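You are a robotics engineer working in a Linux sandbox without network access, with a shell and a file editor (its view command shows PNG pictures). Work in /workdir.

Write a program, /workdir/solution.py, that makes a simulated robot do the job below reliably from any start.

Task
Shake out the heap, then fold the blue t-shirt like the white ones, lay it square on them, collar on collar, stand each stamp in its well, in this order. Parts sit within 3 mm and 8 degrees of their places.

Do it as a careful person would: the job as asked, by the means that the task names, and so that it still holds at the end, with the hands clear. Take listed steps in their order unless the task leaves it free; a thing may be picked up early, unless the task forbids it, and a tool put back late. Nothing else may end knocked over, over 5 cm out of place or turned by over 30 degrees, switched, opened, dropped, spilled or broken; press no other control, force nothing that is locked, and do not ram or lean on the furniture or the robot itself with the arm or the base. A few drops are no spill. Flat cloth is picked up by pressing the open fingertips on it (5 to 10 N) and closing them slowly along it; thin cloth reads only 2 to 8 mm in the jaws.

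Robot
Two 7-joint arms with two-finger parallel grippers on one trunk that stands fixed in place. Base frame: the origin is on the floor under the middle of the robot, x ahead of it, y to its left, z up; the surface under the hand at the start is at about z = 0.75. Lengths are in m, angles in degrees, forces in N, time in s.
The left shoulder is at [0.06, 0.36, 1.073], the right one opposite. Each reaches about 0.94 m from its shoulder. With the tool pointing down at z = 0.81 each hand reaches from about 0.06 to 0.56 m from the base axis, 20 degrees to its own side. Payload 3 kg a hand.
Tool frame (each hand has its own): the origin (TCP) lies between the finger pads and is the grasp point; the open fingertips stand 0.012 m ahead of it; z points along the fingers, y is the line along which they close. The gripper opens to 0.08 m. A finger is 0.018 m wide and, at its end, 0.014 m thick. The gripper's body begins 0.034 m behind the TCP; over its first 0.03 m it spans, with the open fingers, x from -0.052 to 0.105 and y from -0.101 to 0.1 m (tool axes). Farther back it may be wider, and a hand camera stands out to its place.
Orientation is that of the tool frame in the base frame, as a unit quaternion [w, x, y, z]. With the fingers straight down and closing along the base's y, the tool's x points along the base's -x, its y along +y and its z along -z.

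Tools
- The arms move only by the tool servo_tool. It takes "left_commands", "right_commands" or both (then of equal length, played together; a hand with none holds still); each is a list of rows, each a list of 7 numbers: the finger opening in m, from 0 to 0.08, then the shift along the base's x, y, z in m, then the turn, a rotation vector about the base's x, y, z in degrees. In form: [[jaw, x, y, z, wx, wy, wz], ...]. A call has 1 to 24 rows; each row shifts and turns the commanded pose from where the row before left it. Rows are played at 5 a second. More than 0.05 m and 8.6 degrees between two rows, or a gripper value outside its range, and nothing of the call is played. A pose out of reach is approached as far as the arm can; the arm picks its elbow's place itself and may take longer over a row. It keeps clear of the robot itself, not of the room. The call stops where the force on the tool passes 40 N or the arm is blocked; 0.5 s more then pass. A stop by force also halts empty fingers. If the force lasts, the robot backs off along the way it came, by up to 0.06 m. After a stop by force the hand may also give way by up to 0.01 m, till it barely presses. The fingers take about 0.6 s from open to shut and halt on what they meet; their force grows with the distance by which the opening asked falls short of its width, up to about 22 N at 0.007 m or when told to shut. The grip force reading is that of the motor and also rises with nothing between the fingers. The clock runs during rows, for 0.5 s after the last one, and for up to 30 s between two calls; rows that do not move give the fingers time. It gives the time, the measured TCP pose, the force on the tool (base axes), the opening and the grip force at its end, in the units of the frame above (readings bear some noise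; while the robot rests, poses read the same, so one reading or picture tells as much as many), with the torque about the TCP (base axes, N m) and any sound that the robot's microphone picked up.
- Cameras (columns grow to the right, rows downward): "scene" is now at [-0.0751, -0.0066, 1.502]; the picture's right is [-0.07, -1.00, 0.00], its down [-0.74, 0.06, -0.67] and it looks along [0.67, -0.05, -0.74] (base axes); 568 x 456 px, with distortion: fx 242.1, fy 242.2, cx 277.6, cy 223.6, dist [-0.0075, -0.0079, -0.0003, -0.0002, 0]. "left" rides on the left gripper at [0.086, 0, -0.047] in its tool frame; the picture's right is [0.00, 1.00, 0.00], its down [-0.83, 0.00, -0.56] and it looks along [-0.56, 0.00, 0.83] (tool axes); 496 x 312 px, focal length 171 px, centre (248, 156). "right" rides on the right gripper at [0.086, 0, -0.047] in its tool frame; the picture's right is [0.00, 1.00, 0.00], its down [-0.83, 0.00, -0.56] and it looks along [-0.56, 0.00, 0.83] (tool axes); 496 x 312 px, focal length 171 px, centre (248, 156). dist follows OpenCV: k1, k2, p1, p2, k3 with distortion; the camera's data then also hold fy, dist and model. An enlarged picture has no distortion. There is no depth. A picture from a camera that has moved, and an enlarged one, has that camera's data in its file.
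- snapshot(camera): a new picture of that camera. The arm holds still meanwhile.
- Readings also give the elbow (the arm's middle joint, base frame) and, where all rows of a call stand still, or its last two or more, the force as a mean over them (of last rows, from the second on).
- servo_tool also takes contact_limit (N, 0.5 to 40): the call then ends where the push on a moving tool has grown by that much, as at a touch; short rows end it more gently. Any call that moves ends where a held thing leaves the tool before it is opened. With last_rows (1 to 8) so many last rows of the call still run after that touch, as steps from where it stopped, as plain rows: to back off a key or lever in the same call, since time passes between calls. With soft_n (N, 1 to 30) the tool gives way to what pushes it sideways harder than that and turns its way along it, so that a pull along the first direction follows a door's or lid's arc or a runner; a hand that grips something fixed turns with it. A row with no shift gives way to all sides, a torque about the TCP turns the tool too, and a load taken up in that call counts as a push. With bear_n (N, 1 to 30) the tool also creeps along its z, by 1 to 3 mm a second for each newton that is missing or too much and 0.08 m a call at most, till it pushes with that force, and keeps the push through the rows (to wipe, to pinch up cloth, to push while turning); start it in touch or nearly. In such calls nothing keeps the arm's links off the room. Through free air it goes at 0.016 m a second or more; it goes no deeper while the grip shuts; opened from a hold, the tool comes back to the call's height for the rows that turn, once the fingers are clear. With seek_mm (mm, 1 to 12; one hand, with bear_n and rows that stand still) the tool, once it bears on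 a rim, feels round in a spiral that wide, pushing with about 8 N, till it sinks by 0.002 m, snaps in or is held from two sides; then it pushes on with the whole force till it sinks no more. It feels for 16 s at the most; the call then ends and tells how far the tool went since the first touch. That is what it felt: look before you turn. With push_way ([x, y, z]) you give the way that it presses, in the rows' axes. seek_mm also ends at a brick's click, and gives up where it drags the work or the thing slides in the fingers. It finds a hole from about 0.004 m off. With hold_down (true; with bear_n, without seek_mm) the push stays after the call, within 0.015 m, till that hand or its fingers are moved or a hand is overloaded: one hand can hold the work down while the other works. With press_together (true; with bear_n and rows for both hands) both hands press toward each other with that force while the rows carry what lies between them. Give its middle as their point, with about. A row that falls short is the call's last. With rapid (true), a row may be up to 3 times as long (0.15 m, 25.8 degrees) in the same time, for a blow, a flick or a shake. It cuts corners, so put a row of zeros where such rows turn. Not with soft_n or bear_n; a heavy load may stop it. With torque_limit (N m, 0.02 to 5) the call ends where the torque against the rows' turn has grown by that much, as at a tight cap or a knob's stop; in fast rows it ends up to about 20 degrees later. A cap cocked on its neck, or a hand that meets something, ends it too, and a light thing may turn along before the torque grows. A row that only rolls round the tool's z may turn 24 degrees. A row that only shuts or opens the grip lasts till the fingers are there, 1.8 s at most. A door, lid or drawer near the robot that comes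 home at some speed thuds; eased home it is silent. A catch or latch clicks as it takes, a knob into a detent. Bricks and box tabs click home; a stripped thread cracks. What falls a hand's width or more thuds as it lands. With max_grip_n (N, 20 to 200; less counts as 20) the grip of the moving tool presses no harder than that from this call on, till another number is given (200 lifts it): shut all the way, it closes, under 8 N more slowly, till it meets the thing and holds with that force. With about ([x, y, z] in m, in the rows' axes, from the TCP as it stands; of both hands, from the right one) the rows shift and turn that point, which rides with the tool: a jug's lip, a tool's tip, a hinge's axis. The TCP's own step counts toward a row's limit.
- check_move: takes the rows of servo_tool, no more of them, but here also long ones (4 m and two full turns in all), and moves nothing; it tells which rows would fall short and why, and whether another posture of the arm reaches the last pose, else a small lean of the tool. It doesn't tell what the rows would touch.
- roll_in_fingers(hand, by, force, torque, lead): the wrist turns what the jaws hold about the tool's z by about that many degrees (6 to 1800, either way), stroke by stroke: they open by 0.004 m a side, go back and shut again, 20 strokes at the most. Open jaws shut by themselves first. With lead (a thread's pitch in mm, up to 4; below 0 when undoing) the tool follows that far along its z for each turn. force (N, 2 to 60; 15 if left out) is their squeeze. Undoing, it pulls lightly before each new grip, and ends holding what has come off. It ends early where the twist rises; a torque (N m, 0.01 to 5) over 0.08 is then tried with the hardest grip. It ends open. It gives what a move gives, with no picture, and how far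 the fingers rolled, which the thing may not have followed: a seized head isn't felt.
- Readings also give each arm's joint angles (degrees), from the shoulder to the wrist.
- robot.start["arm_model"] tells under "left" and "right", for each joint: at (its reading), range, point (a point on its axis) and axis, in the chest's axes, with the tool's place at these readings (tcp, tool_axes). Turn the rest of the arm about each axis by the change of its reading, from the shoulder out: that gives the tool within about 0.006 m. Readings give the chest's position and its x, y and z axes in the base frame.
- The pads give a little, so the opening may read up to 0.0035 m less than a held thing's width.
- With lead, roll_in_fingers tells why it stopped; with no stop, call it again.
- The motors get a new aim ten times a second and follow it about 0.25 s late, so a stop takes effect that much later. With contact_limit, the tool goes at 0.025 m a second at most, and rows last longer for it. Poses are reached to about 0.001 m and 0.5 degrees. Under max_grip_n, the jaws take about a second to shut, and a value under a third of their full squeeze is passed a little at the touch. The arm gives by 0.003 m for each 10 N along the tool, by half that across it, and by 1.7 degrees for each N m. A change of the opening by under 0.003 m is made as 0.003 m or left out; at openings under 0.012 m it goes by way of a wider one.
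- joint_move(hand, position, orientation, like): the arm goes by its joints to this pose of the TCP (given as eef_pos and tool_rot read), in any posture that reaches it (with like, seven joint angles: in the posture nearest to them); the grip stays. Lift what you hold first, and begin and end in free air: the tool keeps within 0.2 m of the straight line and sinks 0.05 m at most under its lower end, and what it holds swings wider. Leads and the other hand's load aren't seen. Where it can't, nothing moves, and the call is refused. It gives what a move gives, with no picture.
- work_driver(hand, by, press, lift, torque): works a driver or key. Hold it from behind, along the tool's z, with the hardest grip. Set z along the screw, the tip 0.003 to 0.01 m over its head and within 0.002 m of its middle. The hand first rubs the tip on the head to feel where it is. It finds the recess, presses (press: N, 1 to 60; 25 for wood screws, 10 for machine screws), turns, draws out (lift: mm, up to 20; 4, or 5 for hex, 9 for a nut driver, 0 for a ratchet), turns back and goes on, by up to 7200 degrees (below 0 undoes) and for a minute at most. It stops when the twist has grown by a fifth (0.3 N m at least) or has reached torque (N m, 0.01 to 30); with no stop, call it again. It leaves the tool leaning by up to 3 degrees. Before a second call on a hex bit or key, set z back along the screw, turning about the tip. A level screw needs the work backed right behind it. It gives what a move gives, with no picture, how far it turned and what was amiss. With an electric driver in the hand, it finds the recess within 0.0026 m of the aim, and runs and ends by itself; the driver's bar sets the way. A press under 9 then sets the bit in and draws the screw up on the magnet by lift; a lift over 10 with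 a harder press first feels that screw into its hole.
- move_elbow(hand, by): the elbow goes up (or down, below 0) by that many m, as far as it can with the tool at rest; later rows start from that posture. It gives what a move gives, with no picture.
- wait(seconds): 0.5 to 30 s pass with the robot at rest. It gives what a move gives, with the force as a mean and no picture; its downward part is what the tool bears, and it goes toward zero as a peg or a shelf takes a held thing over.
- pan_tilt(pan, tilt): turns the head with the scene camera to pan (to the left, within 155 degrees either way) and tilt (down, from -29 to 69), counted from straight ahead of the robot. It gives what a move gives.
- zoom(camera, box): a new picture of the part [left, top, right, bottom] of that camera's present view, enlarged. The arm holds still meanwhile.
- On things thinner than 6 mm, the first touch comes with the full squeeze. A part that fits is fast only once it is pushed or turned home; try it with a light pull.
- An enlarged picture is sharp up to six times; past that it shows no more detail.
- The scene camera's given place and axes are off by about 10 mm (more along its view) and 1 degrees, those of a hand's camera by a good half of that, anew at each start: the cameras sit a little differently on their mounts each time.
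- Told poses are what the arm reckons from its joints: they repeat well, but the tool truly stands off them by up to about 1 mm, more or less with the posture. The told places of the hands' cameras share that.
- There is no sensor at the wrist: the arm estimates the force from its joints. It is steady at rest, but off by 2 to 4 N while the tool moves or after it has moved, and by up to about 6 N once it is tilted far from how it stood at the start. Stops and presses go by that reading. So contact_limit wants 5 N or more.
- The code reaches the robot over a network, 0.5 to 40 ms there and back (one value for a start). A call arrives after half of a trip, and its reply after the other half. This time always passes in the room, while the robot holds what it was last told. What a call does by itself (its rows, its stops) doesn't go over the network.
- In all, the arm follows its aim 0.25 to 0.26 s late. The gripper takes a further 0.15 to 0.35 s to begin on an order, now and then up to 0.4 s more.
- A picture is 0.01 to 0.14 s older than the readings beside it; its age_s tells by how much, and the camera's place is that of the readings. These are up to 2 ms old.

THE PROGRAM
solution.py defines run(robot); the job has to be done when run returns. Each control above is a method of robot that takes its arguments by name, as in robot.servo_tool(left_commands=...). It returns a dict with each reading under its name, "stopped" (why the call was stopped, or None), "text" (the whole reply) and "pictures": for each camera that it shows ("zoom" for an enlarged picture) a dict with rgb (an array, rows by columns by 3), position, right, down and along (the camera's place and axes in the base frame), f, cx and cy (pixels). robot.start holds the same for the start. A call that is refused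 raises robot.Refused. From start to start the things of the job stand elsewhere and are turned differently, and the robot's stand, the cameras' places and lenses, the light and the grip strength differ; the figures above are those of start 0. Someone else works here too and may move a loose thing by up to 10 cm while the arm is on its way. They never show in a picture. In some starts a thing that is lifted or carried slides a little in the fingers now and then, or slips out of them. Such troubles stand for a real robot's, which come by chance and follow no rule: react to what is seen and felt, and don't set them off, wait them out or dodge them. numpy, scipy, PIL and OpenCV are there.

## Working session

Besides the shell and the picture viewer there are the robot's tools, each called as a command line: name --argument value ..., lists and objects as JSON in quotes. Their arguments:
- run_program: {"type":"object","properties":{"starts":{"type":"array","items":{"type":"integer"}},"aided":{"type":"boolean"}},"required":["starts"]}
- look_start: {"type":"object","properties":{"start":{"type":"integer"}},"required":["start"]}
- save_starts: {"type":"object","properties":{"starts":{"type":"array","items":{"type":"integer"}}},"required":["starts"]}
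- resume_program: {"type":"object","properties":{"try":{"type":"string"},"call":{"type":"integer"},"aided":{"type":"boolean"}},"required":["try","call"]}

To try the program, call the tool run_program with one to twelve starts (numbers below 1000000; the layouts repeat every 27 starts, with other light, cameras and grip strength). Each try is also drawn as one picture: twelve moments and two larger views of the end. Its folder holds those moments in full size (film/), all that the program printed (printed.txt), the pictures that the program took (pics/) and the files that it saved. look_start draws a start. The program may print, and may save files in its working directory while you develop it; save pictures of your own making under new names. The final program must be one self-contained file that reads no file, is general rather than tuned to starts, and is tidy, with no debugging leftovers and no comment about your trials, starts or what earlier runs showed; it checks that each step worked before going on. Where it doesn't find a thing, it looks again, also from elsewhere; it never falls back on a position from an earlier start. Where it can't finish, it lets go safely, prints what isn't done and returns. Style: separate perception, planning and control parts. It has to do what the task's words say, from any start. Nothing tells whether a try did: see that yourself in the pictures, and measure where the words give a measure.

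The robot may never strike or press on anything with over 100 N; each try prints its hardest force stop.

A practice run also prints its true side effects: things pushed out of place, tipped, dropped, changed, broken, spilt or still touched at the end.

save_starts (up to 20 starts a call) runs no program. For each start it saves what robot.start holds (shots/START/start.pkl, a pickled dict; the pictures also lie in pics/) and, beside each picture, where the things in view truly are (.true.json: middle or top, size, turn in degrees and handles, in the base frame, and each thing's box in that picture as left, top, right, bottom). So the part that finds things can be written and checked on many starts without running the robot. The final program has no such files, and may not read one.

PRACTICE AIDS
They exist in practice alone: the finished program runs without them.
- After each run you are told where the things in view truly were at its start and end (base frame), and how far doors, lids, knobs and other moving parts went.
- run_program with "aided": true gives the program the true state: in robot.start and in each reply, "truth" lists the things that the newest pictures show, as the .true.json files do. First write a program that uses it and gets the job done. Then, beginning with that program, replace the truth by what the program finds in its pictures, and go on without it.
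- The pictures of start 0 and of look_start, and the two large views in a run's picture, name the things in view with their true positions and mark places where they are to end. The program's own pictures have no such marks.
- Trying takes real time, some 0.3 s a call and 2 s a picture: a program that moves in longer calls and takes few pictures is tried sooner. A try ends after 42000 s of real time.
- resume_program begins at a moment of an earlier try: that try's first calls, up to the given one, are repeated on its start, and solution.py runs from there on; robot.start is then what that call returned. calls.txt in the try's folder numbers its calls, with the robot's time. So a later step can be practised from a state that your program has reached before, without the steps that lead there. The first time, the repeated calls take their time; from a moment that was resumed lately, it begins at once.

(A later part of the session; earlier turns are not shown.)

```bash
cd /workdir && cat src/a_geom.py src/b_view.py src/c1_edges.py
```

```text
from contextlib import suppress
from functools import cached_property
from itertools import permutations, product

import cv2
import numpy as np
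from scipy import ndimage
from scipy.optimize import least_squares
from scipy.spatial.transform import Rotation

HANDS = ("left", "right")
SHOULDER = {"left": np.array([0.06, 0.36, 1.073]), "right": np.array([0.06, -0.36, 1.073])}
CAMERA_IN_TOOL = np.array([0.086, 0.0, -0.047])
CAMERA_AXES = np.array([[0.0, 1.0, 0.0], [-0.829, 0.0, -0.559], [-0.559, 0.0, 0.829]]).T
UP = np.array([0.0, 0.0, 1.0])
TABLE = 0.75


def unit(v):
    v = np.asarray(v, float)
    return v / max(np.linalg.norm(v), 1e-12)


def turn(vector):
    """Rotation matrix of a rotation vector in degrees."""
    return Rotation.from_rotvec(np.radians(vector)).as_matrix()


def turn_vector(matrix):
    return np.degrees(Rotation.from_matrix(matrix).as_rotvec())


def heading(v):
    return float(np.degrees(np.arctan2(v[1], v[0])))


def direction(angle):
    return np.array([np.cos(np.radians(angle)), np.sin(np.radians(angle))])


def wrap(angle, period=360.0):
    return (angle + period / 2) % period - period / 2


def at_height(point, z):
    return np.array([point[0], point[1], z], float)


class Pose:
    """A hand's pose: az is the heading of its camera's side, lean raises that side, roll tips it sideways."""

    def __init__(self, p, az, lean=0.0, roll=0.0, jaw=0.08):
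        self.p, self.az, self.lean, self.roll, self.jaw = np.array(p, float), az, lean, roll, jaw

    @property
    def R(self):
        return turn([0, 0, self.az]) @ turn([self.roll, 0, 0]) @ turn([0, -self.lean, 0]) @ np.diag([1.0, -1.0, -1.0])

    def but(self, z=None, by=(0, 0, 0), **changes):
        pose = Pose(**{**vars(self), **changes})
        pose.p += by
        if z is not None:
            pose.p[2] = z
        return pose

    def toward(self, other, s):
        mix = lambda a, b: a + (b - a) * s
        return Pose(mix(self.p, other.p), mix(self.az, other.az), mix(self.lean, other.lean),
                    mix(self.roll, other.roll), other.jaw)

    def fitted(self, p, R):
        """The pose at p with orientation R, its heading counted on from this one's."""
        az, roll, lean = Rotation.from_matrix(R @ np.diag([1.0, -1.0, -1.0])).as_euler("ZXY", degrees=True)
        return Pose(p, self.az + wrap(az - self.az), -lean, roll, self.jaw)
class View:
    """A picture with its camera; mount is the measured error of the camera's place and axes."""

    def __init__(self, picture, camera, mount=np.zeros(6)):
        self.camera, self.rgb, self.f = camera, picture["rgb"], picture["f"]
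        self.centre = np.array([picture["cx"], picture["cy"]], float)
        self.told = (np.array(picture["position"], float),
                     np.array([picture["right"], picture["down"], picture["along"]], float).T)
        self.remount(mount)

    def remount(self, mount):
        position, axes = self.told
        self.position, self.axes = position + axes @ mount[:3], axes @ turn(mount[3:])
        return self

    def pixels(self, points):
        local = (np.asarray(points) - self.position) @ self.axes
        return self.centre + self.f * local[..., :2] / np.maximum(local[..., 2:], 1e-3)

    def rays(self, pixels):
        flat = (np.asarray(pixels, float) - self.centre) / self.f
        return flat @ self.axes[:, :2].T + self.axes[:, 2]

    def on_plane(self, pixels, point, normal=UP):
        rays = self.rays(pixels)
        return self.position + rays * ((point - self.position) @ normal / (rays @ normal))[..., None]

    def on_level(self, pixels, z):
        return self.on_plane(pixels, z * UP)

    def scale(self, point):
        """Pixels per metre at a point."""
        return self.f / max((point - self.position) @ self.axes[:, 2], 1e-3)

    def clear(self, pixels):
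        """Whether pixels lie well inside the picture."""
        return np.all((pixels >= 3) & (pixels <= np.array(self.rgb.shape[1::-1]) - 4), axis=-1)

    @cached_property
    def hsv(self):
        return cv2.cvtColor(cv2.GaussianBlur(self.rgb.astype(np.float32) / 255, (0, 0), 0.8), cv2.COLOR_RGB2HSV)

    @cached_property
    def slopes(self):
        lab = cv2.cvtColor(self.rgb.astype(np.float32) / 255, cv2.COLOR_RGB2Lab) * np.float32([1.0, 2.0, 1.2])
        lab = cv2.GaussianBlur(lab, (0, 0), 1.0)
        return cv2.Sobel(lab, -1, 1, 0, scale=0.125), cv2.Sobel(lab, -1, 0, 1, scale=0.125)


def sample(image, pixels):
    """Bilinear values of an image at pixel positions of any shape."""
    flat = np.asarray(pixels, np.float32).reshape(-1, 2)
    grid = np.zeros((-(-len(flat) // 256) * 256, 2), np.float32)
    grid[:len(flat)] = flat
    values = cv2.remap(image, grid.reshape(-1, 256, 2), None, cv2.INTER_LINEAR, borderMode=cv2.BORDER_REPLICATE)
    return values.reshape(len(grid), -1)[:len(flat)].reshape(np.shape(pixels)[:-1] + image.shape[2:])


HUES = {"red": (-18, 13), "orange": (15, 34), "yellow": (37, 62), "green": (72, 160), "purple": (243, 320)}


def hue_within(view, low, high):
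    return (view.hsv[..., 0] - low) % 360 < high - low


def knob_mask(view, colour):
    saturation, value = view.hsv[..., 1], view.hsv[..., 2]
    vivid = saturation > 0.28 if colour in ("green", "purple") else saturation + 0.45 * value > 0.98
    return hue_within(view, *HUES[colour]) & vivid & (value > 0.12)


def blue_mask(view):
    return hue_within(view, 175, 238) & (view.hsv[..., 1] + 0.25 * view.hsv[..., 2] > 0.38) & (view.hsv[..., 2] > 0.08)


def blobs(view, mask, z, least, most):
    """Middles and outlines, on the level z, of the mask's patches with an area between least and most."""
    found = []
    for contour in cv2.findContours(mask.astype(np.uint8), cv2.RETR_LIST, cv2.CHAIN_APPROX_NONE)[0]:
        if len(contour) < 8 or cv2.contourArea(contour, True) > 0 or view.rays(contour[:, 0])[:, 2].max() > -0.1:
            continue
        outline = view.on_level(contour[:, 0], z)[:, :2]
        moments = cv2.moments(outline.astype(np.float32))
        if least < moments["m00"] < most:
            found.append((np.array([moments["m10"], moments["m01"]]) / moments["m00"], outline))
    return found


def flat_fit(model, seen):
    """Heading and shift that carry the model's points best onto the seen ones."""
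    a, b = (np.asarray(points) @ [1, 1j] for points in (model, seen))
    angle = np.angle(np.vdot(a - a.mean(), b - b.mean()))
    shift = b.mean() - a.mean() * np.exp(1j * angle)
    return np.degrees(angle), np.array([shift.real, shift.imag])
class Body:
    """Place and axes of a rigid thing."""

    def __init__(self, p, R):
        self.p, self.R = np.array(p, float), R

    def world(self, local):
        return self.p + np.asarray(local) @ self.R.T

    def local(self, world):
        return (world - self.p) @ self.R

    def moved(self, change):
        return Body(self.p + change[:3], turn(change[3:]) @ self.R)

    @property
    def tilt(self):
        return float(np.degrees(np.arccos(np.clip(self.R[2, 2], -1, 1))))


def outline_points(corners, spacing):
    """Points along a closed outline, its direction there and the side that each lies on."""
    sides = np.roll(corners, -1, axis=0) - corners
    lengths = np.linalg.norm(sides, axis=1)
    counts = np.maximum(1, np.round(lengths / spacing).astype(int))
    side = np.repeat(np.arange(len(corners)), counts)
    share = np.concatenate([(np.arange(n) + 0.5) / n for n in counts])
    return corners[side] + sides[side] * share[:, None], (sides / lengths[:, None])[side], side


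def edge_profiles(view, points, tangents, offsets):
    """Pixels and normals of model edges, and the picture's contrast (0 to 1) at offsets along each normal."""
    pixels = view.pixels(points)
    along = view.pixels(points + 1e-4 * tangents) - pixels
    along /= np.maximum(np.linalg.norm(along, axis=1, keepdims=True), 1e-12)
    normals = along[:, ::-1] * [1, -1]
    spots = pixels[:, None] + normals[:, None] * offsets[:, None]
    slopes = sum(sample(slope, spots + shift * along[:, None]) * normals[:, None, i:i + 1]
                 for i, slope in enumerate(view.slopes) for shift in (-2, 0, 2)) / 3
    contrast = np.linalg.norm(slopes, axis=-1)
    return pixels, normals, contrast / (contrast + 2.0)


def match_edges(view, body, local, tangents, reach):
    """For each model edge point the picture's nearest clear edge: its pixel, normal and weight."""
    offsets = np.linspace(-1, 1, 25) * max(reach * view.scale(body.p), 2.0)
    pixels, normals, contrast = edge_profiles(view, body.world(local), tangents @ body.R.T, offsets)
    inner = contrast[:, 1:-1]
    peaks = inner * (inner >= contrast[:, :-2]) * (inner > contrast[:, 2:])
    best = np.argmax(peaks * (1 - 0.4 * (offsets[1:-1] / offsets[-1]) ** 2), axis=1)
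    rows = np.arange(len(best))
    before, peak, after = (contrast[rows, best + i] for i in range(3))
    fine = np.clip((before - after) / np.minimum(2 * (before - 2 * peak + after), -1e-6), -0.5, 0.5)
    found = pixels + normals * (offsets[best + 1] + fine * (offsets[1] - offsets[0]))[:, None]
    return found, normals, np.clip((peaks[rows, best] - 0.25) / 0.3, 0, 1) * view.clear(pixels)


def fit_edges(edges, body, views, reaches, mount=None):
    """Moves a body till the edges that edges(body, view) gives lie on the pictures' edges.

    With mount, the views' camera mount is fitted too. Returns the body, the share of matched edges and the mount."""
    for reach in reaches:
        matches = []
        for view in views:
            local, tangents = edges(body, view)
            matches.append((view, local, *match_edges(view, body, local, tangents, reach)))

        def misses(x):
            moved = body.moved(x[:6])
            if mount is not None:
                for view in views:
                    view.remount(x[6:])
            return [np.sum((view.pixels(moved.world(local)) - found) * normals, axis=1) / view.scale(body.p)
                    for view, local, found, normals, _ in matches]

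        weights = np.concatenate([match[4] for match in matches])
        start = np.zeros(6) if mount is None else np.r_[np.zeros(6), mount]
        spread = np.r_[[0.01] * 3, [15.0] * 3, [0.03] * 3, [3.0] * 3][:len(start)]
        x = least_squares(lambda x: np.r_[np.concatenate(misses(x)) * weights / (0.2 * reach), x / spread],
                          start, x_scale=spread, loss="cauchy", max_nfev=12).x
        share = np.mean(weights * (np.abs(np.concatenate(misses(x))) < 0.0007))
        body, mount = body.moved(x[:6]), None if mount is None else x[6:]
    return body, share, mount
```

```bash
cd /workdir && cat src/c2_stamps.py src/c3_table.py
```

```text
def ring(count, along, across=None, phase=0.0):
    return direction(phase + np.arange(count) * 360 / count).T * [along, across or along]


def blunt_triangle(side, tip):
    half = (2 * side - tip) * np.tan(np.pi / 6)
    return np.array([direction(a) * tip + direction(a + 90) * s * half for a in (0, 120, 240) for s in (-1, 1)])


def stamp_outline(colour, z, grow=0.0):
    flat = {"red": lambda: ring(24, 0.0180 + grow),
            "green": lambda: ring(4, (0.0155 + grow) * 2 ** 0.5, phase=45),
            "orange": lambda: blunt_triangle(0.0127 + grow, 0.0229 + grow),
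            "purple": lambda: ring(6, (0.0170 + grow) / np.cos(np.pi / 6), phase=30),
            "yellow": lambda: ring(28, 0.0130 + grow, 0.0220 + grow)}[colour]()
    return np.c_[flat, np.full(len(flat), z)]


WELLS = {"red": (0.0252, 0.056), "green": (0.0252, 0.0), "orange": (0.0207, -0.056),
         "purple": (-0.0257, 0.029), "yellow": (-0.0257, -0.029)}
SYMMETRY = {"red": 15, "green": 90, "orange": 120, "purple": 60, "yellow": 180}
SOLE, WOOD_TOP, STEM_RADIUS, BALL_RADIUS = 0.003, 0.017, 0.0065, 0.011
BALL = np.array([0.0, 0.0, 0.040])
KNOB_BALLS = np.array([[*BALL, BALL_RADIUS]] + [[0, 0, z, STEM_RADIUS] for z in (0.019, 0.024, 0.029)])
STAMP_BALLS = np.array([[0, 0, 0.009, 0.023], [0, 0, 0.036, 0.016]])
HOLDER_TOP, WELL_DEPTH, WELL_PLAY = TABLE + 0.027, 0.010, 0.0003
KNOB_JAW = 0.036


def on_floor(places):
    """The places of a table of marks as points with z = 0."""
    return np.c_[list(places.values()), np.zeros(len(places))]


def hidden_by(balls, points, camera):
    """Whether any ball lies between each point and the camera."""
    ways = camera - points
    ways /= np.linalg.norm(ways, axis=1, keepdims=True)
    offsets = balls[None, :, :3] - points[:, None]
    along = np.maximum(np.sum(offsets * ways[:, None], axis=-1), 0)
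    return (np.linalg.norm(offsets - along[..., None] * ways[:, None], axis=-1) < balls[:, 3]).any(axis=1)


def stamp_balls(stamps):
    return np.vstack([np.zeros((1, 4))] + [np.c_[s.world(STAMP_BALLS[:, :3]), STAMP_BALLS[:, 3]] for s in stamps])


def knob_rim(camera):
    """Outline of the ball and of the stem as seen from a camera, with their directions, in a stamp's axes."""
    sight = unit(camera - BALL)
    across = unit(np.cross(UP, sight) + [1e-9, 0, 0])
    axes = np.array([across, np.cross(sight, across)])
    stem = np.array([s * STEM_RADIUS * across + z * UP for s in (-1, 1) for z in WOOD_TOP + np.arange(1, 5) * 0.003])
    return BALL + BALL_RADIUS * ring(24, 1.0) @ axes, ring(24, 1.0, phase=90) @ axes, stem


def stamp_edges(colour, body, view, holder):
    """The visible edges of a stamp: points and directions in its own axes."""
    camera = body.local(view.position)
    corners = stamp_outline(colour, 0.0)
    normals = np.cross(np.roll(corners, -1, axis=0) - corners, UP)
    facing = np.sum((camera - corners) * normals, axis=1) > 0
    rim, along, side = outline_points(corners, 0.003)
    parts = [(rim[seen] + z * UP, along[seen]) for z, seen in
             ((WOOD_TOP, facing[side] | (camera[2] > WOOD_TOP)), (SOLE, facing[side] | (camera[2] < SOLE)))]
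    posts = corners[facing != np.roll(facing, 1)]
    parts += [(posts + z * UP, np.tile(UP, (len(posts), 1))) for z in np.linspace(SOLE, WOOD_TOP, 6)[1:-1]]
    wood, wood_ways = map(np.vstack, zip(*parts))
    sunk = np.all(np.abs(holder.local(body.world(wood)) + 0.01 * UP) < [0.054, 0.086, 0.011], axis=1)
    seen = ~hidden_by(KNOB_BALLS + [0, 0, 0, 0.0008], wood, camera) & ~sunk

    ball, ball_ways, stem = knob_rim(camera)
    knob, knob_ways = np.vstack([ball, stem]), np.vstack([ball_ways, np.tile(UP, (len(stem), 1))])
    free = ~hidden_by(KNOB_BALLS - [0, 0, 0, 0.0003], knob, camera)
    if camera[2] < WOOD_TOP:
        block = cv2.convexHull(view.pixels(body.world(np.vstack([corners, corners + WOOD_TOP * UP]))).astype(np.float32))
        free &= [cv2.pointPolygonTest(block, tuple(pixel), False) < 0 for pixel in view.pixels(body.world(knob))]
    return np.vstack([wood[seen], knob[free]]), np.vstack([wood_ways[seen], knob_ways[free]])


def colour_agreement(colour, body, view, mask):
    """How well the coloured parts of a stamp in this pose cover the mask, in square metres."""
    def paint(local, value):
        hull = cv2.convexHull(np.round(view.pixels(body.world(local))).clip(-4000, 4000).astype(np.int32))
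        cv2.fillConvexPoly(canvas, hull, value)

    canvas = np.zeros(mask.shape, np.uint8)
    camera = body.local(view.position)
    paint(knob_rim(camera)[0], 1)
    paint(np.vstack([np.c_[ring(8, STEM_RADIUS), np.full(8, z)] for z in (WOOD_TOP, BALL[2])]), 1)
    if camera[2] < WOOD_TOP:
        paint(np.vstack([stamp_outline(colour, SOLE), stamp_outline(colour, WOOD_TOP)]), 0)
    if camera[2] < 0:
        paint(stamp_outline(colour, 0.0, -0.001), 1)
    return (2 * np.count_nonzero(canvas & mask) - np.count_nonzero(canvas)) / view.scale(body.p) ** 2


def edge_agreement(colour, body, views, holder):
    scores = []
    for view in views:
        local, ways = stamp_edges(colour, body, view, holder)
        offsets = np.linspace(-1, 1, 5) * 0.0012 * view.scale(body.p)
        scores.append(edge_profiles(view, body.world(local), ways @ body.R.T, offsets)[2].max(axis=1).mean())
    return np.mean(scores)


def find_knobs(colour, views, near, radius):
    """Likely places of a stamp's ball within a radius, best first, each with a score of up to 1."""
    masks = [ndimage.binary_fill_holes(knob_mask(view, colour)).astype(np.uint8) for view in views]
    spots = []
    for view, mask in zip(views, masks):
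        depth = cv2.distanceTransform(mask, cv2.DIST_L2, 5) / view.scale(near)
        peaks = np.argwhere((depth > 0.004) & (depth < 0.02) & (depth == ndimage.maximum_filter(depth, 7)))
        spots += [view.on_level(peaks[:60, ::-1], z) for z in TABLE + np.arange(0.008, 0.075, 0.0015)]
    spots = np.vstack(spots)
    spots = spots[np.linalg.norm(spots[:, :2] - near[:2], axis=1) < radius]
    if not len(spots):
        return []
    scores = np.zeros(len(spots))
    for view, mask in zip(views, masks):
        sight = spots - view.position
        across = np.cross(sight, view.axes[:, 0])
        axes = np.stack([across, np.cross(sight, across)], axis=1)
        axes /= np.linalg.norm(axes, axis=-1, keepdims=True)
        around = lambda image, r: sample(image.astype(np.float32), view.pixels(spots[:, None] + ring(16, r) @ axes)).mean(axis=1)
        score = (around(mask, 0.005) + around(mask, 0.009)) / 2 - around(mask, 0.0135) - around(blue_mask(view), 0.02)
        scores += np.where(view.clear(view.pixels(spots)), score, 0.2) / len(views)
    found = []
    while scores.max() > 0.3 and len(found) < 3:
        best = spots[scores.argmax()]
        found.append((best, scores.max()))
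        scores[np.linalg.norm(spots - best, axis=1) < 0.02] = 0
    return found


def fit_stamp(colour, views, ball, holder):
    """The pose of the stamp whose ball is near the given place, and the share of its edges that match."""
    masks = [knob_mask(view, colour).astype(np.uint8) for view in views]
    tilts = ((85, 24), (105, 24)) if ball[2] < TABLE + 0.025 else ((0, 1), (12, 6), (24, 12), (42, 12), (70, 14), (105, 18))
    axes = [turn(tilt * at_height(way, 0)) for tilt, count in tilts for way in ring(count, 1.0)]
    poses = [Body(ball - R @ BALL, R) for R in axes]
    scores = [sum(colour_agreement(colour, body, view, mask) for view, mask in zip(views, masks)) for body in poses]
    results = []
    for index in {0, *np.argsort(scores)[-3:]}:
        turned = [Body(poses[index].p, poses[index].R @ turn(a * UP)) for a in np.arange(0, SYMMETRY[colour], 7.5)]
        start = max(turned, key=lambda body: edge_agreement(colour, body, views, holder))
        results.append(refit_stamp(colour, views, start, holder, (0.004, 0.003, 0.002, 0.0012)))
    return max(results, key=lambda result: result[1])


def refit_stamp(colour, views, body, holder, reaches=(0.003, 0.002, 0.001)):
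    return fit_edges(lambda b, view: stamp_edges(colour, b, view, holder), body, views, reaches)[:2]


def spot_holder(view, seated=()):
    """The holder's rough pose from the pattern of its dark wells and of the knobs that stand in it."""
    value = view.hsv[..., 2]
    dark = value < 0.55 * ndimage.maximum_filter(value, int(0.06 * view.f / (view.position[2] - TABLE)) | 1)
    marks = [middle for middle, outline in blobs(view, dark, HOLDER_TOP, 0.0005, 0.0015)
             if np.ptp(outline, axis=0).max() < 0.056]
    for colour in seated:
        marks += [middle for middle, _ in blobs(view, knob_mask(view, colour), TABLE + 0.048, 0.0002, 0.001)]
    wells, marks = np.array(list(WELLS.values())), np.array(marks)
    best, least = None, 0.0048 if not seated else 0.006
    for first, second in permutations(marks, 2):
        for pair in (wells[[0, 2]], wells[[0, 4]], wells[[3, 2]]):
            if abs(np.linalg.norm(first - second) / np.linalg.norm(pair[0] - pair[1]) - 1) < 0.12:
                angle, shift = flat_fit(pair, [first, second])
                holder = Body(at_height(shift, HOLDER_TOP), turn(angle * UP))
                gaps = np.linalg.norm(holder.world(on_floor(WELLS))[:, None, :2] - marks, axis=-1).min(axis=1)
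                if np.minimum(gaps, 0.012).mean() < least:
                    best, least = holder, np.minimum(gaps, 0.012).mean()
    return best


def holder_edges(body, view, stamps=()):
    """Rims of the wells and of the holder's top that the given stamps leave in sight."""
    outlines = [stamp_outline(colour, 0.0, WELL_PLAY) + at_height(place, 0) for colour, place in WELLS.items()]
    outlines.append(np.c_[ring(4, 0.054 * 2 ** 0.5, 0.086 * 2 ** 0.5, 45), np.zeros(4)])
    local, ways = (np.vstack(part) for part in zip(*[outline_points(outline, 0.004)[:2] for outline in outlines]))
    seen = ~hidden_by(stamp_balls(stamps), body.world(local), view.position) & view.clear(view.pixels(body.world(local)))
    return local[seen], ways[seen]


def fit_holder(views, body, stamps=(), reaches=(0.005, 0.003, 0.002, 0.001)):
    return fit_edges(lambda b, view: holder_edges(b, view, stamps), body, views, reaches)[:2]


def calibrate(marks, body, sightings):
    """The camera's mount and the body's pose that agree with all (view, pixels of the body's marks) pairs."""
    spread = np.array([0.006] * 3 + [0.6] * 3)

    def misses(x):
        points = body.moved(x[:6]).world(marks)
        return np.concatenate([(view.remount(x[6:]).pixels(points) - pixels).ravel() for view, pixels in sightings]
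                              + [0.3 * x[6:] / spread])

    x = least_squares(misses, np.zeros(12), x_scale=np.tile(spread, 2)).x
    return x[6:], body.moved(x[:6]), np.sqrt(np.mean(misses(x) ** 2))
PRINT = {"red": (-0.0115, 0.0481), "green": (-0.0104, 0.0037), "orange": (-0.0144, -0.0427),
         "purple": (-0.0553, 0.0264), "yellow": (-0.0541, -0.0232)}
PILE_TOP, PILE_LENGTH, PILE_WIDTH = TABLE + 0.042, 0.229, 0.189


def table_mask(view):
    return hue_within(view, 31, 58) & (np.abs(view.hsv[..., 1] + 0.45 * view.hsv[..., 2] - 0.8) < 0.16)


def spot_pile(view):
    """The top of the white pile, its x toward the collar, and the pixels of the five marks printed on it."""
    white = (view.hsv[..., 1] < 0.16) & (view.hsv[..., 2] > 0.45)
    inside = ndimage.binary_fill_holes(ndimage.binary_opening(white)) & (view.hsv[..., 1] > 0.22)
    marks = [[middle for middle, _ in blobs(view, hue_within(view, *HUES[colour]) & inside, PILE_TOP, 0.0003, 0.002)]
             for colour in PRINT]
    for seen in product(*marks):
        angle, shift = flat_fit(list(PRINT.values()), seen)
        pile = Body(at_height(shift, PILE_TOP), turn(angle * UP))
        if np.abs(pile.world(on_floor(PRINT))[:, :2] - seen).max() < 0.012:
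            return pile, view.pixels(np.c_[seen, np.full(5, PILE_TOP)])
    return None


def pile_outline(pile):
    corners = np.c_[ring(4, PILE_LENGTH / 2 ** 0.5, PILE_WIDTH / 2 ** 0.5, 45), np.zeros(4)]
    return pile.world(np.vstack([corners, outline_points(corners, 0.03)[0]]))


def find_table_edge(view, ys):
    """How far ahead the table begins."""
    xs = np.arange(0.15, 0.65, 0.002)
    pixels = view.pixels(np.stack(np.broadcast_arrays(xs[:, None], ys[None], TABLE), axis=-1))
    covered = (table_mask(view) & (view.hsv[..., 2] > 0.3)).astype(np.float32)
    on = ndimage.binary_opening((sample(covered, pixels) * view.clear(pixels)).mean(axis=1) > 0.25, np.ones(8))
    first = np.argmax(on)
    return xs[first] if on.any() and first > 4 and view.clear(pixels[first - 4]).any() else None


def find_board_side(view, holder):
    """The y at which the dark board ends on the side of the shirts."""
    xs, ys = holder.p[0] + np.arange(-0.18, 0.0, 0.004), holder.p[1] + np.arange(-0.35, 0.1, 0.002)
    pixels = view.pixels(np.stack(np.broadcast_arrays(xs[None], ys[:, None], TABLE + 0.005), axis=-1))
    yellowness = view.rgb[..., :2].mean(axis=-1, dtype=np.float32) - view.rgb[..., 2]
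    profile = np.median(sample(np.maximum(yellowness, 25), pixels), axis=1)
    return ys[2 + np.argmax(profile[:-4] / profile[4:] * view.clear(pixels[2:-2]).all(axis=1))]


def is_bare(views, point, radius):
    """Whether some view shows nothing but table around a point."""
    spots = at_height(point, TABLE) + np.vstack([np.c_[ring(16, radius * s), np.zeros(16)] for s in (0.3, 0.65, 1)])
    return any(view.clear(view.pixels(spots)).all()
               and sample(table_mask(view).astype(np.float32), view.pixels(spots)).mean() > 0.95 for view in views)
```

```bash
cd /workdir && cat src/d1_reach.py src/d2_stamp_plan.py
```

```text
TRAVEL_HEIGHT = TABLE + 0.14
HAND_BALLS = np.array([[0, y, -0.067, 0.034] for y in (-0.072, -0.036, 0, 0.036, 0.072)]
                      + [[0.086, 0, -0.052, 0.026], [0.055, 0, -0.07, 0.022], [0, 0, -0.012, 0.024]]
                      + [[0, 0, z, 0.048] for z in (-0.125, -0.18, -0.245)])


def arm_joints(hand, pose):
    """Elbow (held high) and wrist of an arm in this pose, and the level direction toward its inner side."""
    shoulder, pointing = SHOULDER[hand], pose.R[:, 2]
    flange = pose.p - 0.207 * pointing
    side = unit(np.cross(UP, flange - shoulder))
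    wrist = flange + 0.088 * unit(np.cross(side, pointing))
    span = np.linalg.norm(wrist - shoulder)
    line = (wrist - shoulder) / span
    along = np.clip((0.3266 ** 2 - 0.3928 ** 2 + span ** 2) / (2 * span), -0.326, 0.326)
    elbow = shoulder + along * line + np.sqrt(0.3266 ** 2 - along ** 2) * unit(UP - line * line[2])
    return elbow, wrist, side * (-1 if hand == "left" else 1)


def arm_balls(hand, pose):
    """Balls (x, y, z, radius) that cover hand and forearm, and the reach that the arm has to spare."""
    elbow, wrist, inward = arm_joints(hand, pose)
    balls = [[*(wrist + (elbow - wrist) * s), 0.055] for s in (0, 0.25, 0.5, 0.75, 1)]
    balls += [[*(wrist + (elbow - wrist) * s + 0.085 * inward), 0.045] for s in (0, 0.2, 0.4)]
    return (np.vstack([np.c_[pose.p + HAND_BALLS[:, :3] @ pose.R.T, HAND_BALLS[:, 3]], balls]),
            0.715 - np.linalg.norm(wrist - SHOULDER[hand]))


def ball_gap(a, b):
    """Smallest gap between two sets of balls; leading axes broadcast."""
    a, b = a[..., :, None, :], b[..., None, :, :]
    return (np.linalg.norm(a[..., :3] - b[..., :3], axis=-1) - a[..., 3] - b[..., 3]).min(axis=(-1, -2))


def wrist_room(hand, pose):
    """Degrees that the wrist can still roll before its stop."""
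    middle = heading(pose.p - SHOULDER[hand]) + (135 if hand == "left" else -135)
    return 164 - abs(pose.az - middle)


def pose_cost(hand, pose, obstacles=None):
    """How awkward a pose is: near the end of the reach or of the wrist's roll, tilted, or close to obstacles."""
    balls, spare = arm_balls(hand, pose)
    cost = ((pose.lean / 40) ** 2 + (pose.roll / 20) ** 2 + max(0, 10 - wrist_room(hand, pose)) / 12
            + max(0, 0.015 - spare) * 200 + max(0, spare - 0.44) * 30)
    if obstacles is not None:
        fingers = np.array([[0, s * (pose.jaw / 2 + 0.008), z, 0.012] for s in (-1, 1) for z in (0.002, -0.015)])
        fingers[:, :3] = pose.p + fingers[:, :3] @ pose.R.T
        cost += max(0, 0.006 - ball_gap(np.vstack([balls, fingers]), obstacles)) * 500
    return cost


def viewing_poses(hand, point, height, side, present, obstacles=None):
    """Poses, best first, from which the hand's camera sees a point clear of the fingers, side degrees off its middle."""
    options = []
    for az, lean in product(np.round(present.az / 15) * 15 + np.arange(-360, 361, 15), (12, 0, 24, 36)):
        R = Pose(point, az, lean).R
        sight = R @ CAMERA_AXES @ [np.tan(np.radians(side)), -0.3, 1.0]
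        pose = Pose(point + sight * height / sight[2] - R @ CAMERA_IN_TOOL, az, lean)
        if wrist_room(hand, pose) > -5:
            options.append((pose_cost(hand, pose, obstacles) + abs(lean - 12) / 30 + abs(az - present.az) / 150, pose))
    return [pose for _, pose in sorted(options, key=lambda option: option[0])]


def grasp_stances(paths, closing, present, slack=30.0, leans=(-8, 0, 12, 22, 32, 42), obstacles=None):
    """Heading and lean for each hand that reach all of its path and keep the arms apart.

    closing holds the wished heading of each hand's closing line. Returns the stances and their cost."""
    options = {}
    for hand, path in paths.items():
        found = []
        for offset in np.arange(-slack, slack + 1, max(slack / 3, 1)):
            for az in closing[hand] + offset + 90 + 180 * np.arange(-3, 4):
                if min(wrist_room(hand, Pose(p, az)) for p in path) < -15:
                    continue
                for lean in leans:
                    poses = [Pose(p, az, lean) for p in path]
                    balls, spare = map(np.array, zip(*[arm_balls(hand, q) for q in poses]))
                    cost = ((offset / max(slack, 1)) ** 2 + abs(az - present[hand].az) / 200 + (lean / 40) ** 2
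                            + max(0, 5 - min(wrist_room(hand, q) for q in poses)) / 15
                            + max(0, 0.015 - spare.min()) * 200 + max(0, spare.max() - 0.42) * 50)
                    if obstacles is not None:
                        cost += max(0, 0.008 - ball_gap(balls, obstacles).min()) * 400
                    found.append((cost, az, lean, balls))
        options[hand] = sorted(found, key=lambda f: f[0])[:45]
    total = [np.array([f[0] for f in options[hand]]) for hand in paths]
    if len(paths) == 2:
        a, b = [np.array([f[3] for f in options[hand]]) for hand in paths]
        gap = ball_gap(a[:, None], b[None]).min(axis=-1)
        total = [total[0][:, None] + total[1] + np.maximum(0, 0.06 - gap) * 40 + np.maximum(0, 0.03 - gap) * 200]
    best = np.unravel_index(np.argmin(total[0]), total[0].shape)
    return {hand: Pose(paths[hand][0], *options[hand][i][1:3]) for hand, i in zip(paths, best)}, total[0][best]


def sample_legs(start, legs):
    """The hands' poses, row by row, along legs."""
    hands = [hand for hand in HANDS if any(hand in leg for leg in legs)]
    now, path = dict(start), []
    for leg in legs:
        step, count = leg.get("step", 0.048), leg.get("rows", 1)
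        spin = leg.get("spin", 8.0 if step <= 0.05 else 15.0)
        for hand in hands:
            a, b = now[hand], leg.get(hand, now[hand])
            angle = np.hypot(b.az - a.az, b.lean - a.lean) + abs(b.roll - a.roll)
            count = int(max(count, np.ceil(np.linalg.norm(b.p - a.p) / step - 1e-6), np.ceil(angle / spin)))
        path += [{hand: now[hand].toward(leg.get(hand, now[hand]), (i + 1) / count) for hand in hands}
                 for i in range(count)]
        now.update(path[-1])
    return path


def gap_along(start, legs):
    """The smallest gap between the arms along legs."""
    path = sample_legs(start, [{**leg, "step": 0.06, "spin": 20} for leg in legs])
    return min(ball_gap(*[arm_balls(hand, {**start, **poses}[hand])[0] for hand in HANDS]) for poses in path)


def travel_legs(start, goals):
    """Legs up, across and down to the goals; two hands go together, or in turn where that keeps them farther apart."""
    def high(pose):
        return pose.but(z=max(pose.p[2], TRAVEL_HEIGHT))

    rise = {hand: high(start[hand]) for hand in goals if start[hand].p[2] < TRAVEL_HEIGHT - 0.015}
    across = {hand: high(goal) for hand, goal in goals.items()}
    down = {hand: goal for hand, goal in goals.items() if goal.p[2] < TRAVEL_HEIGHT}
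    ways = [[across]]
    if len(goals) == 2 and gap_along({**start, **rise}, ways[0]) < 0.045:
        ways += [[{hand: across[hand]} for hand in order] for order in permutations(HANDS)]
        ways.sort(key=lambda way: -round(gap_along({**start, **rise}, way), 2))
    return [{**leg, "step": 0.09} for leg in [rise, *ways[0], down] if leg]


def parking_pose(hand, present):
    """A pose out of the way of the other arm and of the scene camera."""
    if hand == "left":
        return Pose([0.45, 0.48, 1.08], np.clip(present.az, 5, 200), 10)
    return Pose([0.42, -0.58, 1.08], np.clip(present.az, -200, -20), 10)
def holder_balls(holder):
    spots = [[x, y, -0.015] for x in np.linspace(-0.04, 0.04, 5) for y in np.linspace(-0.072, 0.072, 8)]
    return np.c_[holder.world(spots), np.full(len(spots), 0.017)]


def tool_body(pose):
    return Body(pose.p, pose.R)


def relative(frame, body):
    return Body(frame.local(body.p), frame.R.T @ body.R)


def combined(frame, body):
    return Body(frame.world(body.p), frame.R @ body.R)


def pose_for(goal, held, like):
    """The hand's pose that brings a held thing to its goal."""
    R = goal.R @ held.R.T
    return like.fitted(goal.p - R @ held.p, R)


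def well_poses(colour, holder, height=0.0):
    """The stamp's poses over its well, one for each turn at which it fits."""
    return [combined(holder, Body(at_height(WELLS[colour], height), turn(angle * UP)))
            for angle in range(0, 360, SYMMETRY[colour])]


def is_seated(colour, stamp, holder):
    local = relative(holder, stamp)
    return (np.linalg.norm(local.p[:2] - WELLS[colour]) < 0.0025 and local.p[2] < 0.003 - WELL_DEPTH and local.tilt < 6)


def knob_grasps(stamp):
    """Poses of the hand around a stamp's ball."""
    ball, axis = stamp.world(BALL - 0.001 * UP), stamp.R[:, 2]
    if stamp.tilt > 55:
        return [Pose(ball + 0.004 * UP, heading(-axis) + az, lean, jaw=KNOB_JAW)
                for az, lean in ((0, 45), (0, 37), (0, 30), (180, -16))]
    tip = turn(stamp.tilt * unit(np.cross(UP, axis)))
    return [Pose(ball, az, jaw=KNOB_JAW).fitted(ball, tip @ Pose(ball, az, lean).R)
            for az in range(0, 360, 15) for lean in (0, -15, 18)]


def stamp_moves(hand, colour, stamp, goals, obstacles, present):
    """Pairs of poses that take a stamp up and put it down at one of the goals, best first."""
    def windings(pose):
        turned = [pose.but(az=pose.az + 360 * k) for k in (-2, -1, 0, 1)]
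        return [(pose_cost(hand, q, obstacles), q) for q in turned if wrist_room(hand, q) > -30]

    moves = []
    for grasp in knob_grasps(stamp):
        held = relative(tool_body(grasp), stamp)
        puts = []
        for goal in goals:
            upright = pose_for(goal, held, grasp)
            put = upright.but(lean=np.clip(upright.lean, -36, 60))
            sole = combined(tool_body(put), held).world(stamp_outline(colour, 0.0))
            put.p[2] -= goal.local(sole)[:, 2].min()
            puts += [(cost + (abs(put.lean - upright.lean) / 15) ** 2, q) for cost, q in windings(put)]
        for cost, first in windings(grasp):
            options = [(cost + more + abs(put.az - first.az) / 300 + abs(first.az - present.az) / 400, first, put)
                       for more, put in puts]
            moves += sorted(options, key=lambda move: move[0])[:8 if stamp.tilt > 55 else 1]
    return [move[1:] for move in sorted(moves, key=lambda move: move[0]) if move[0] < 25]
```

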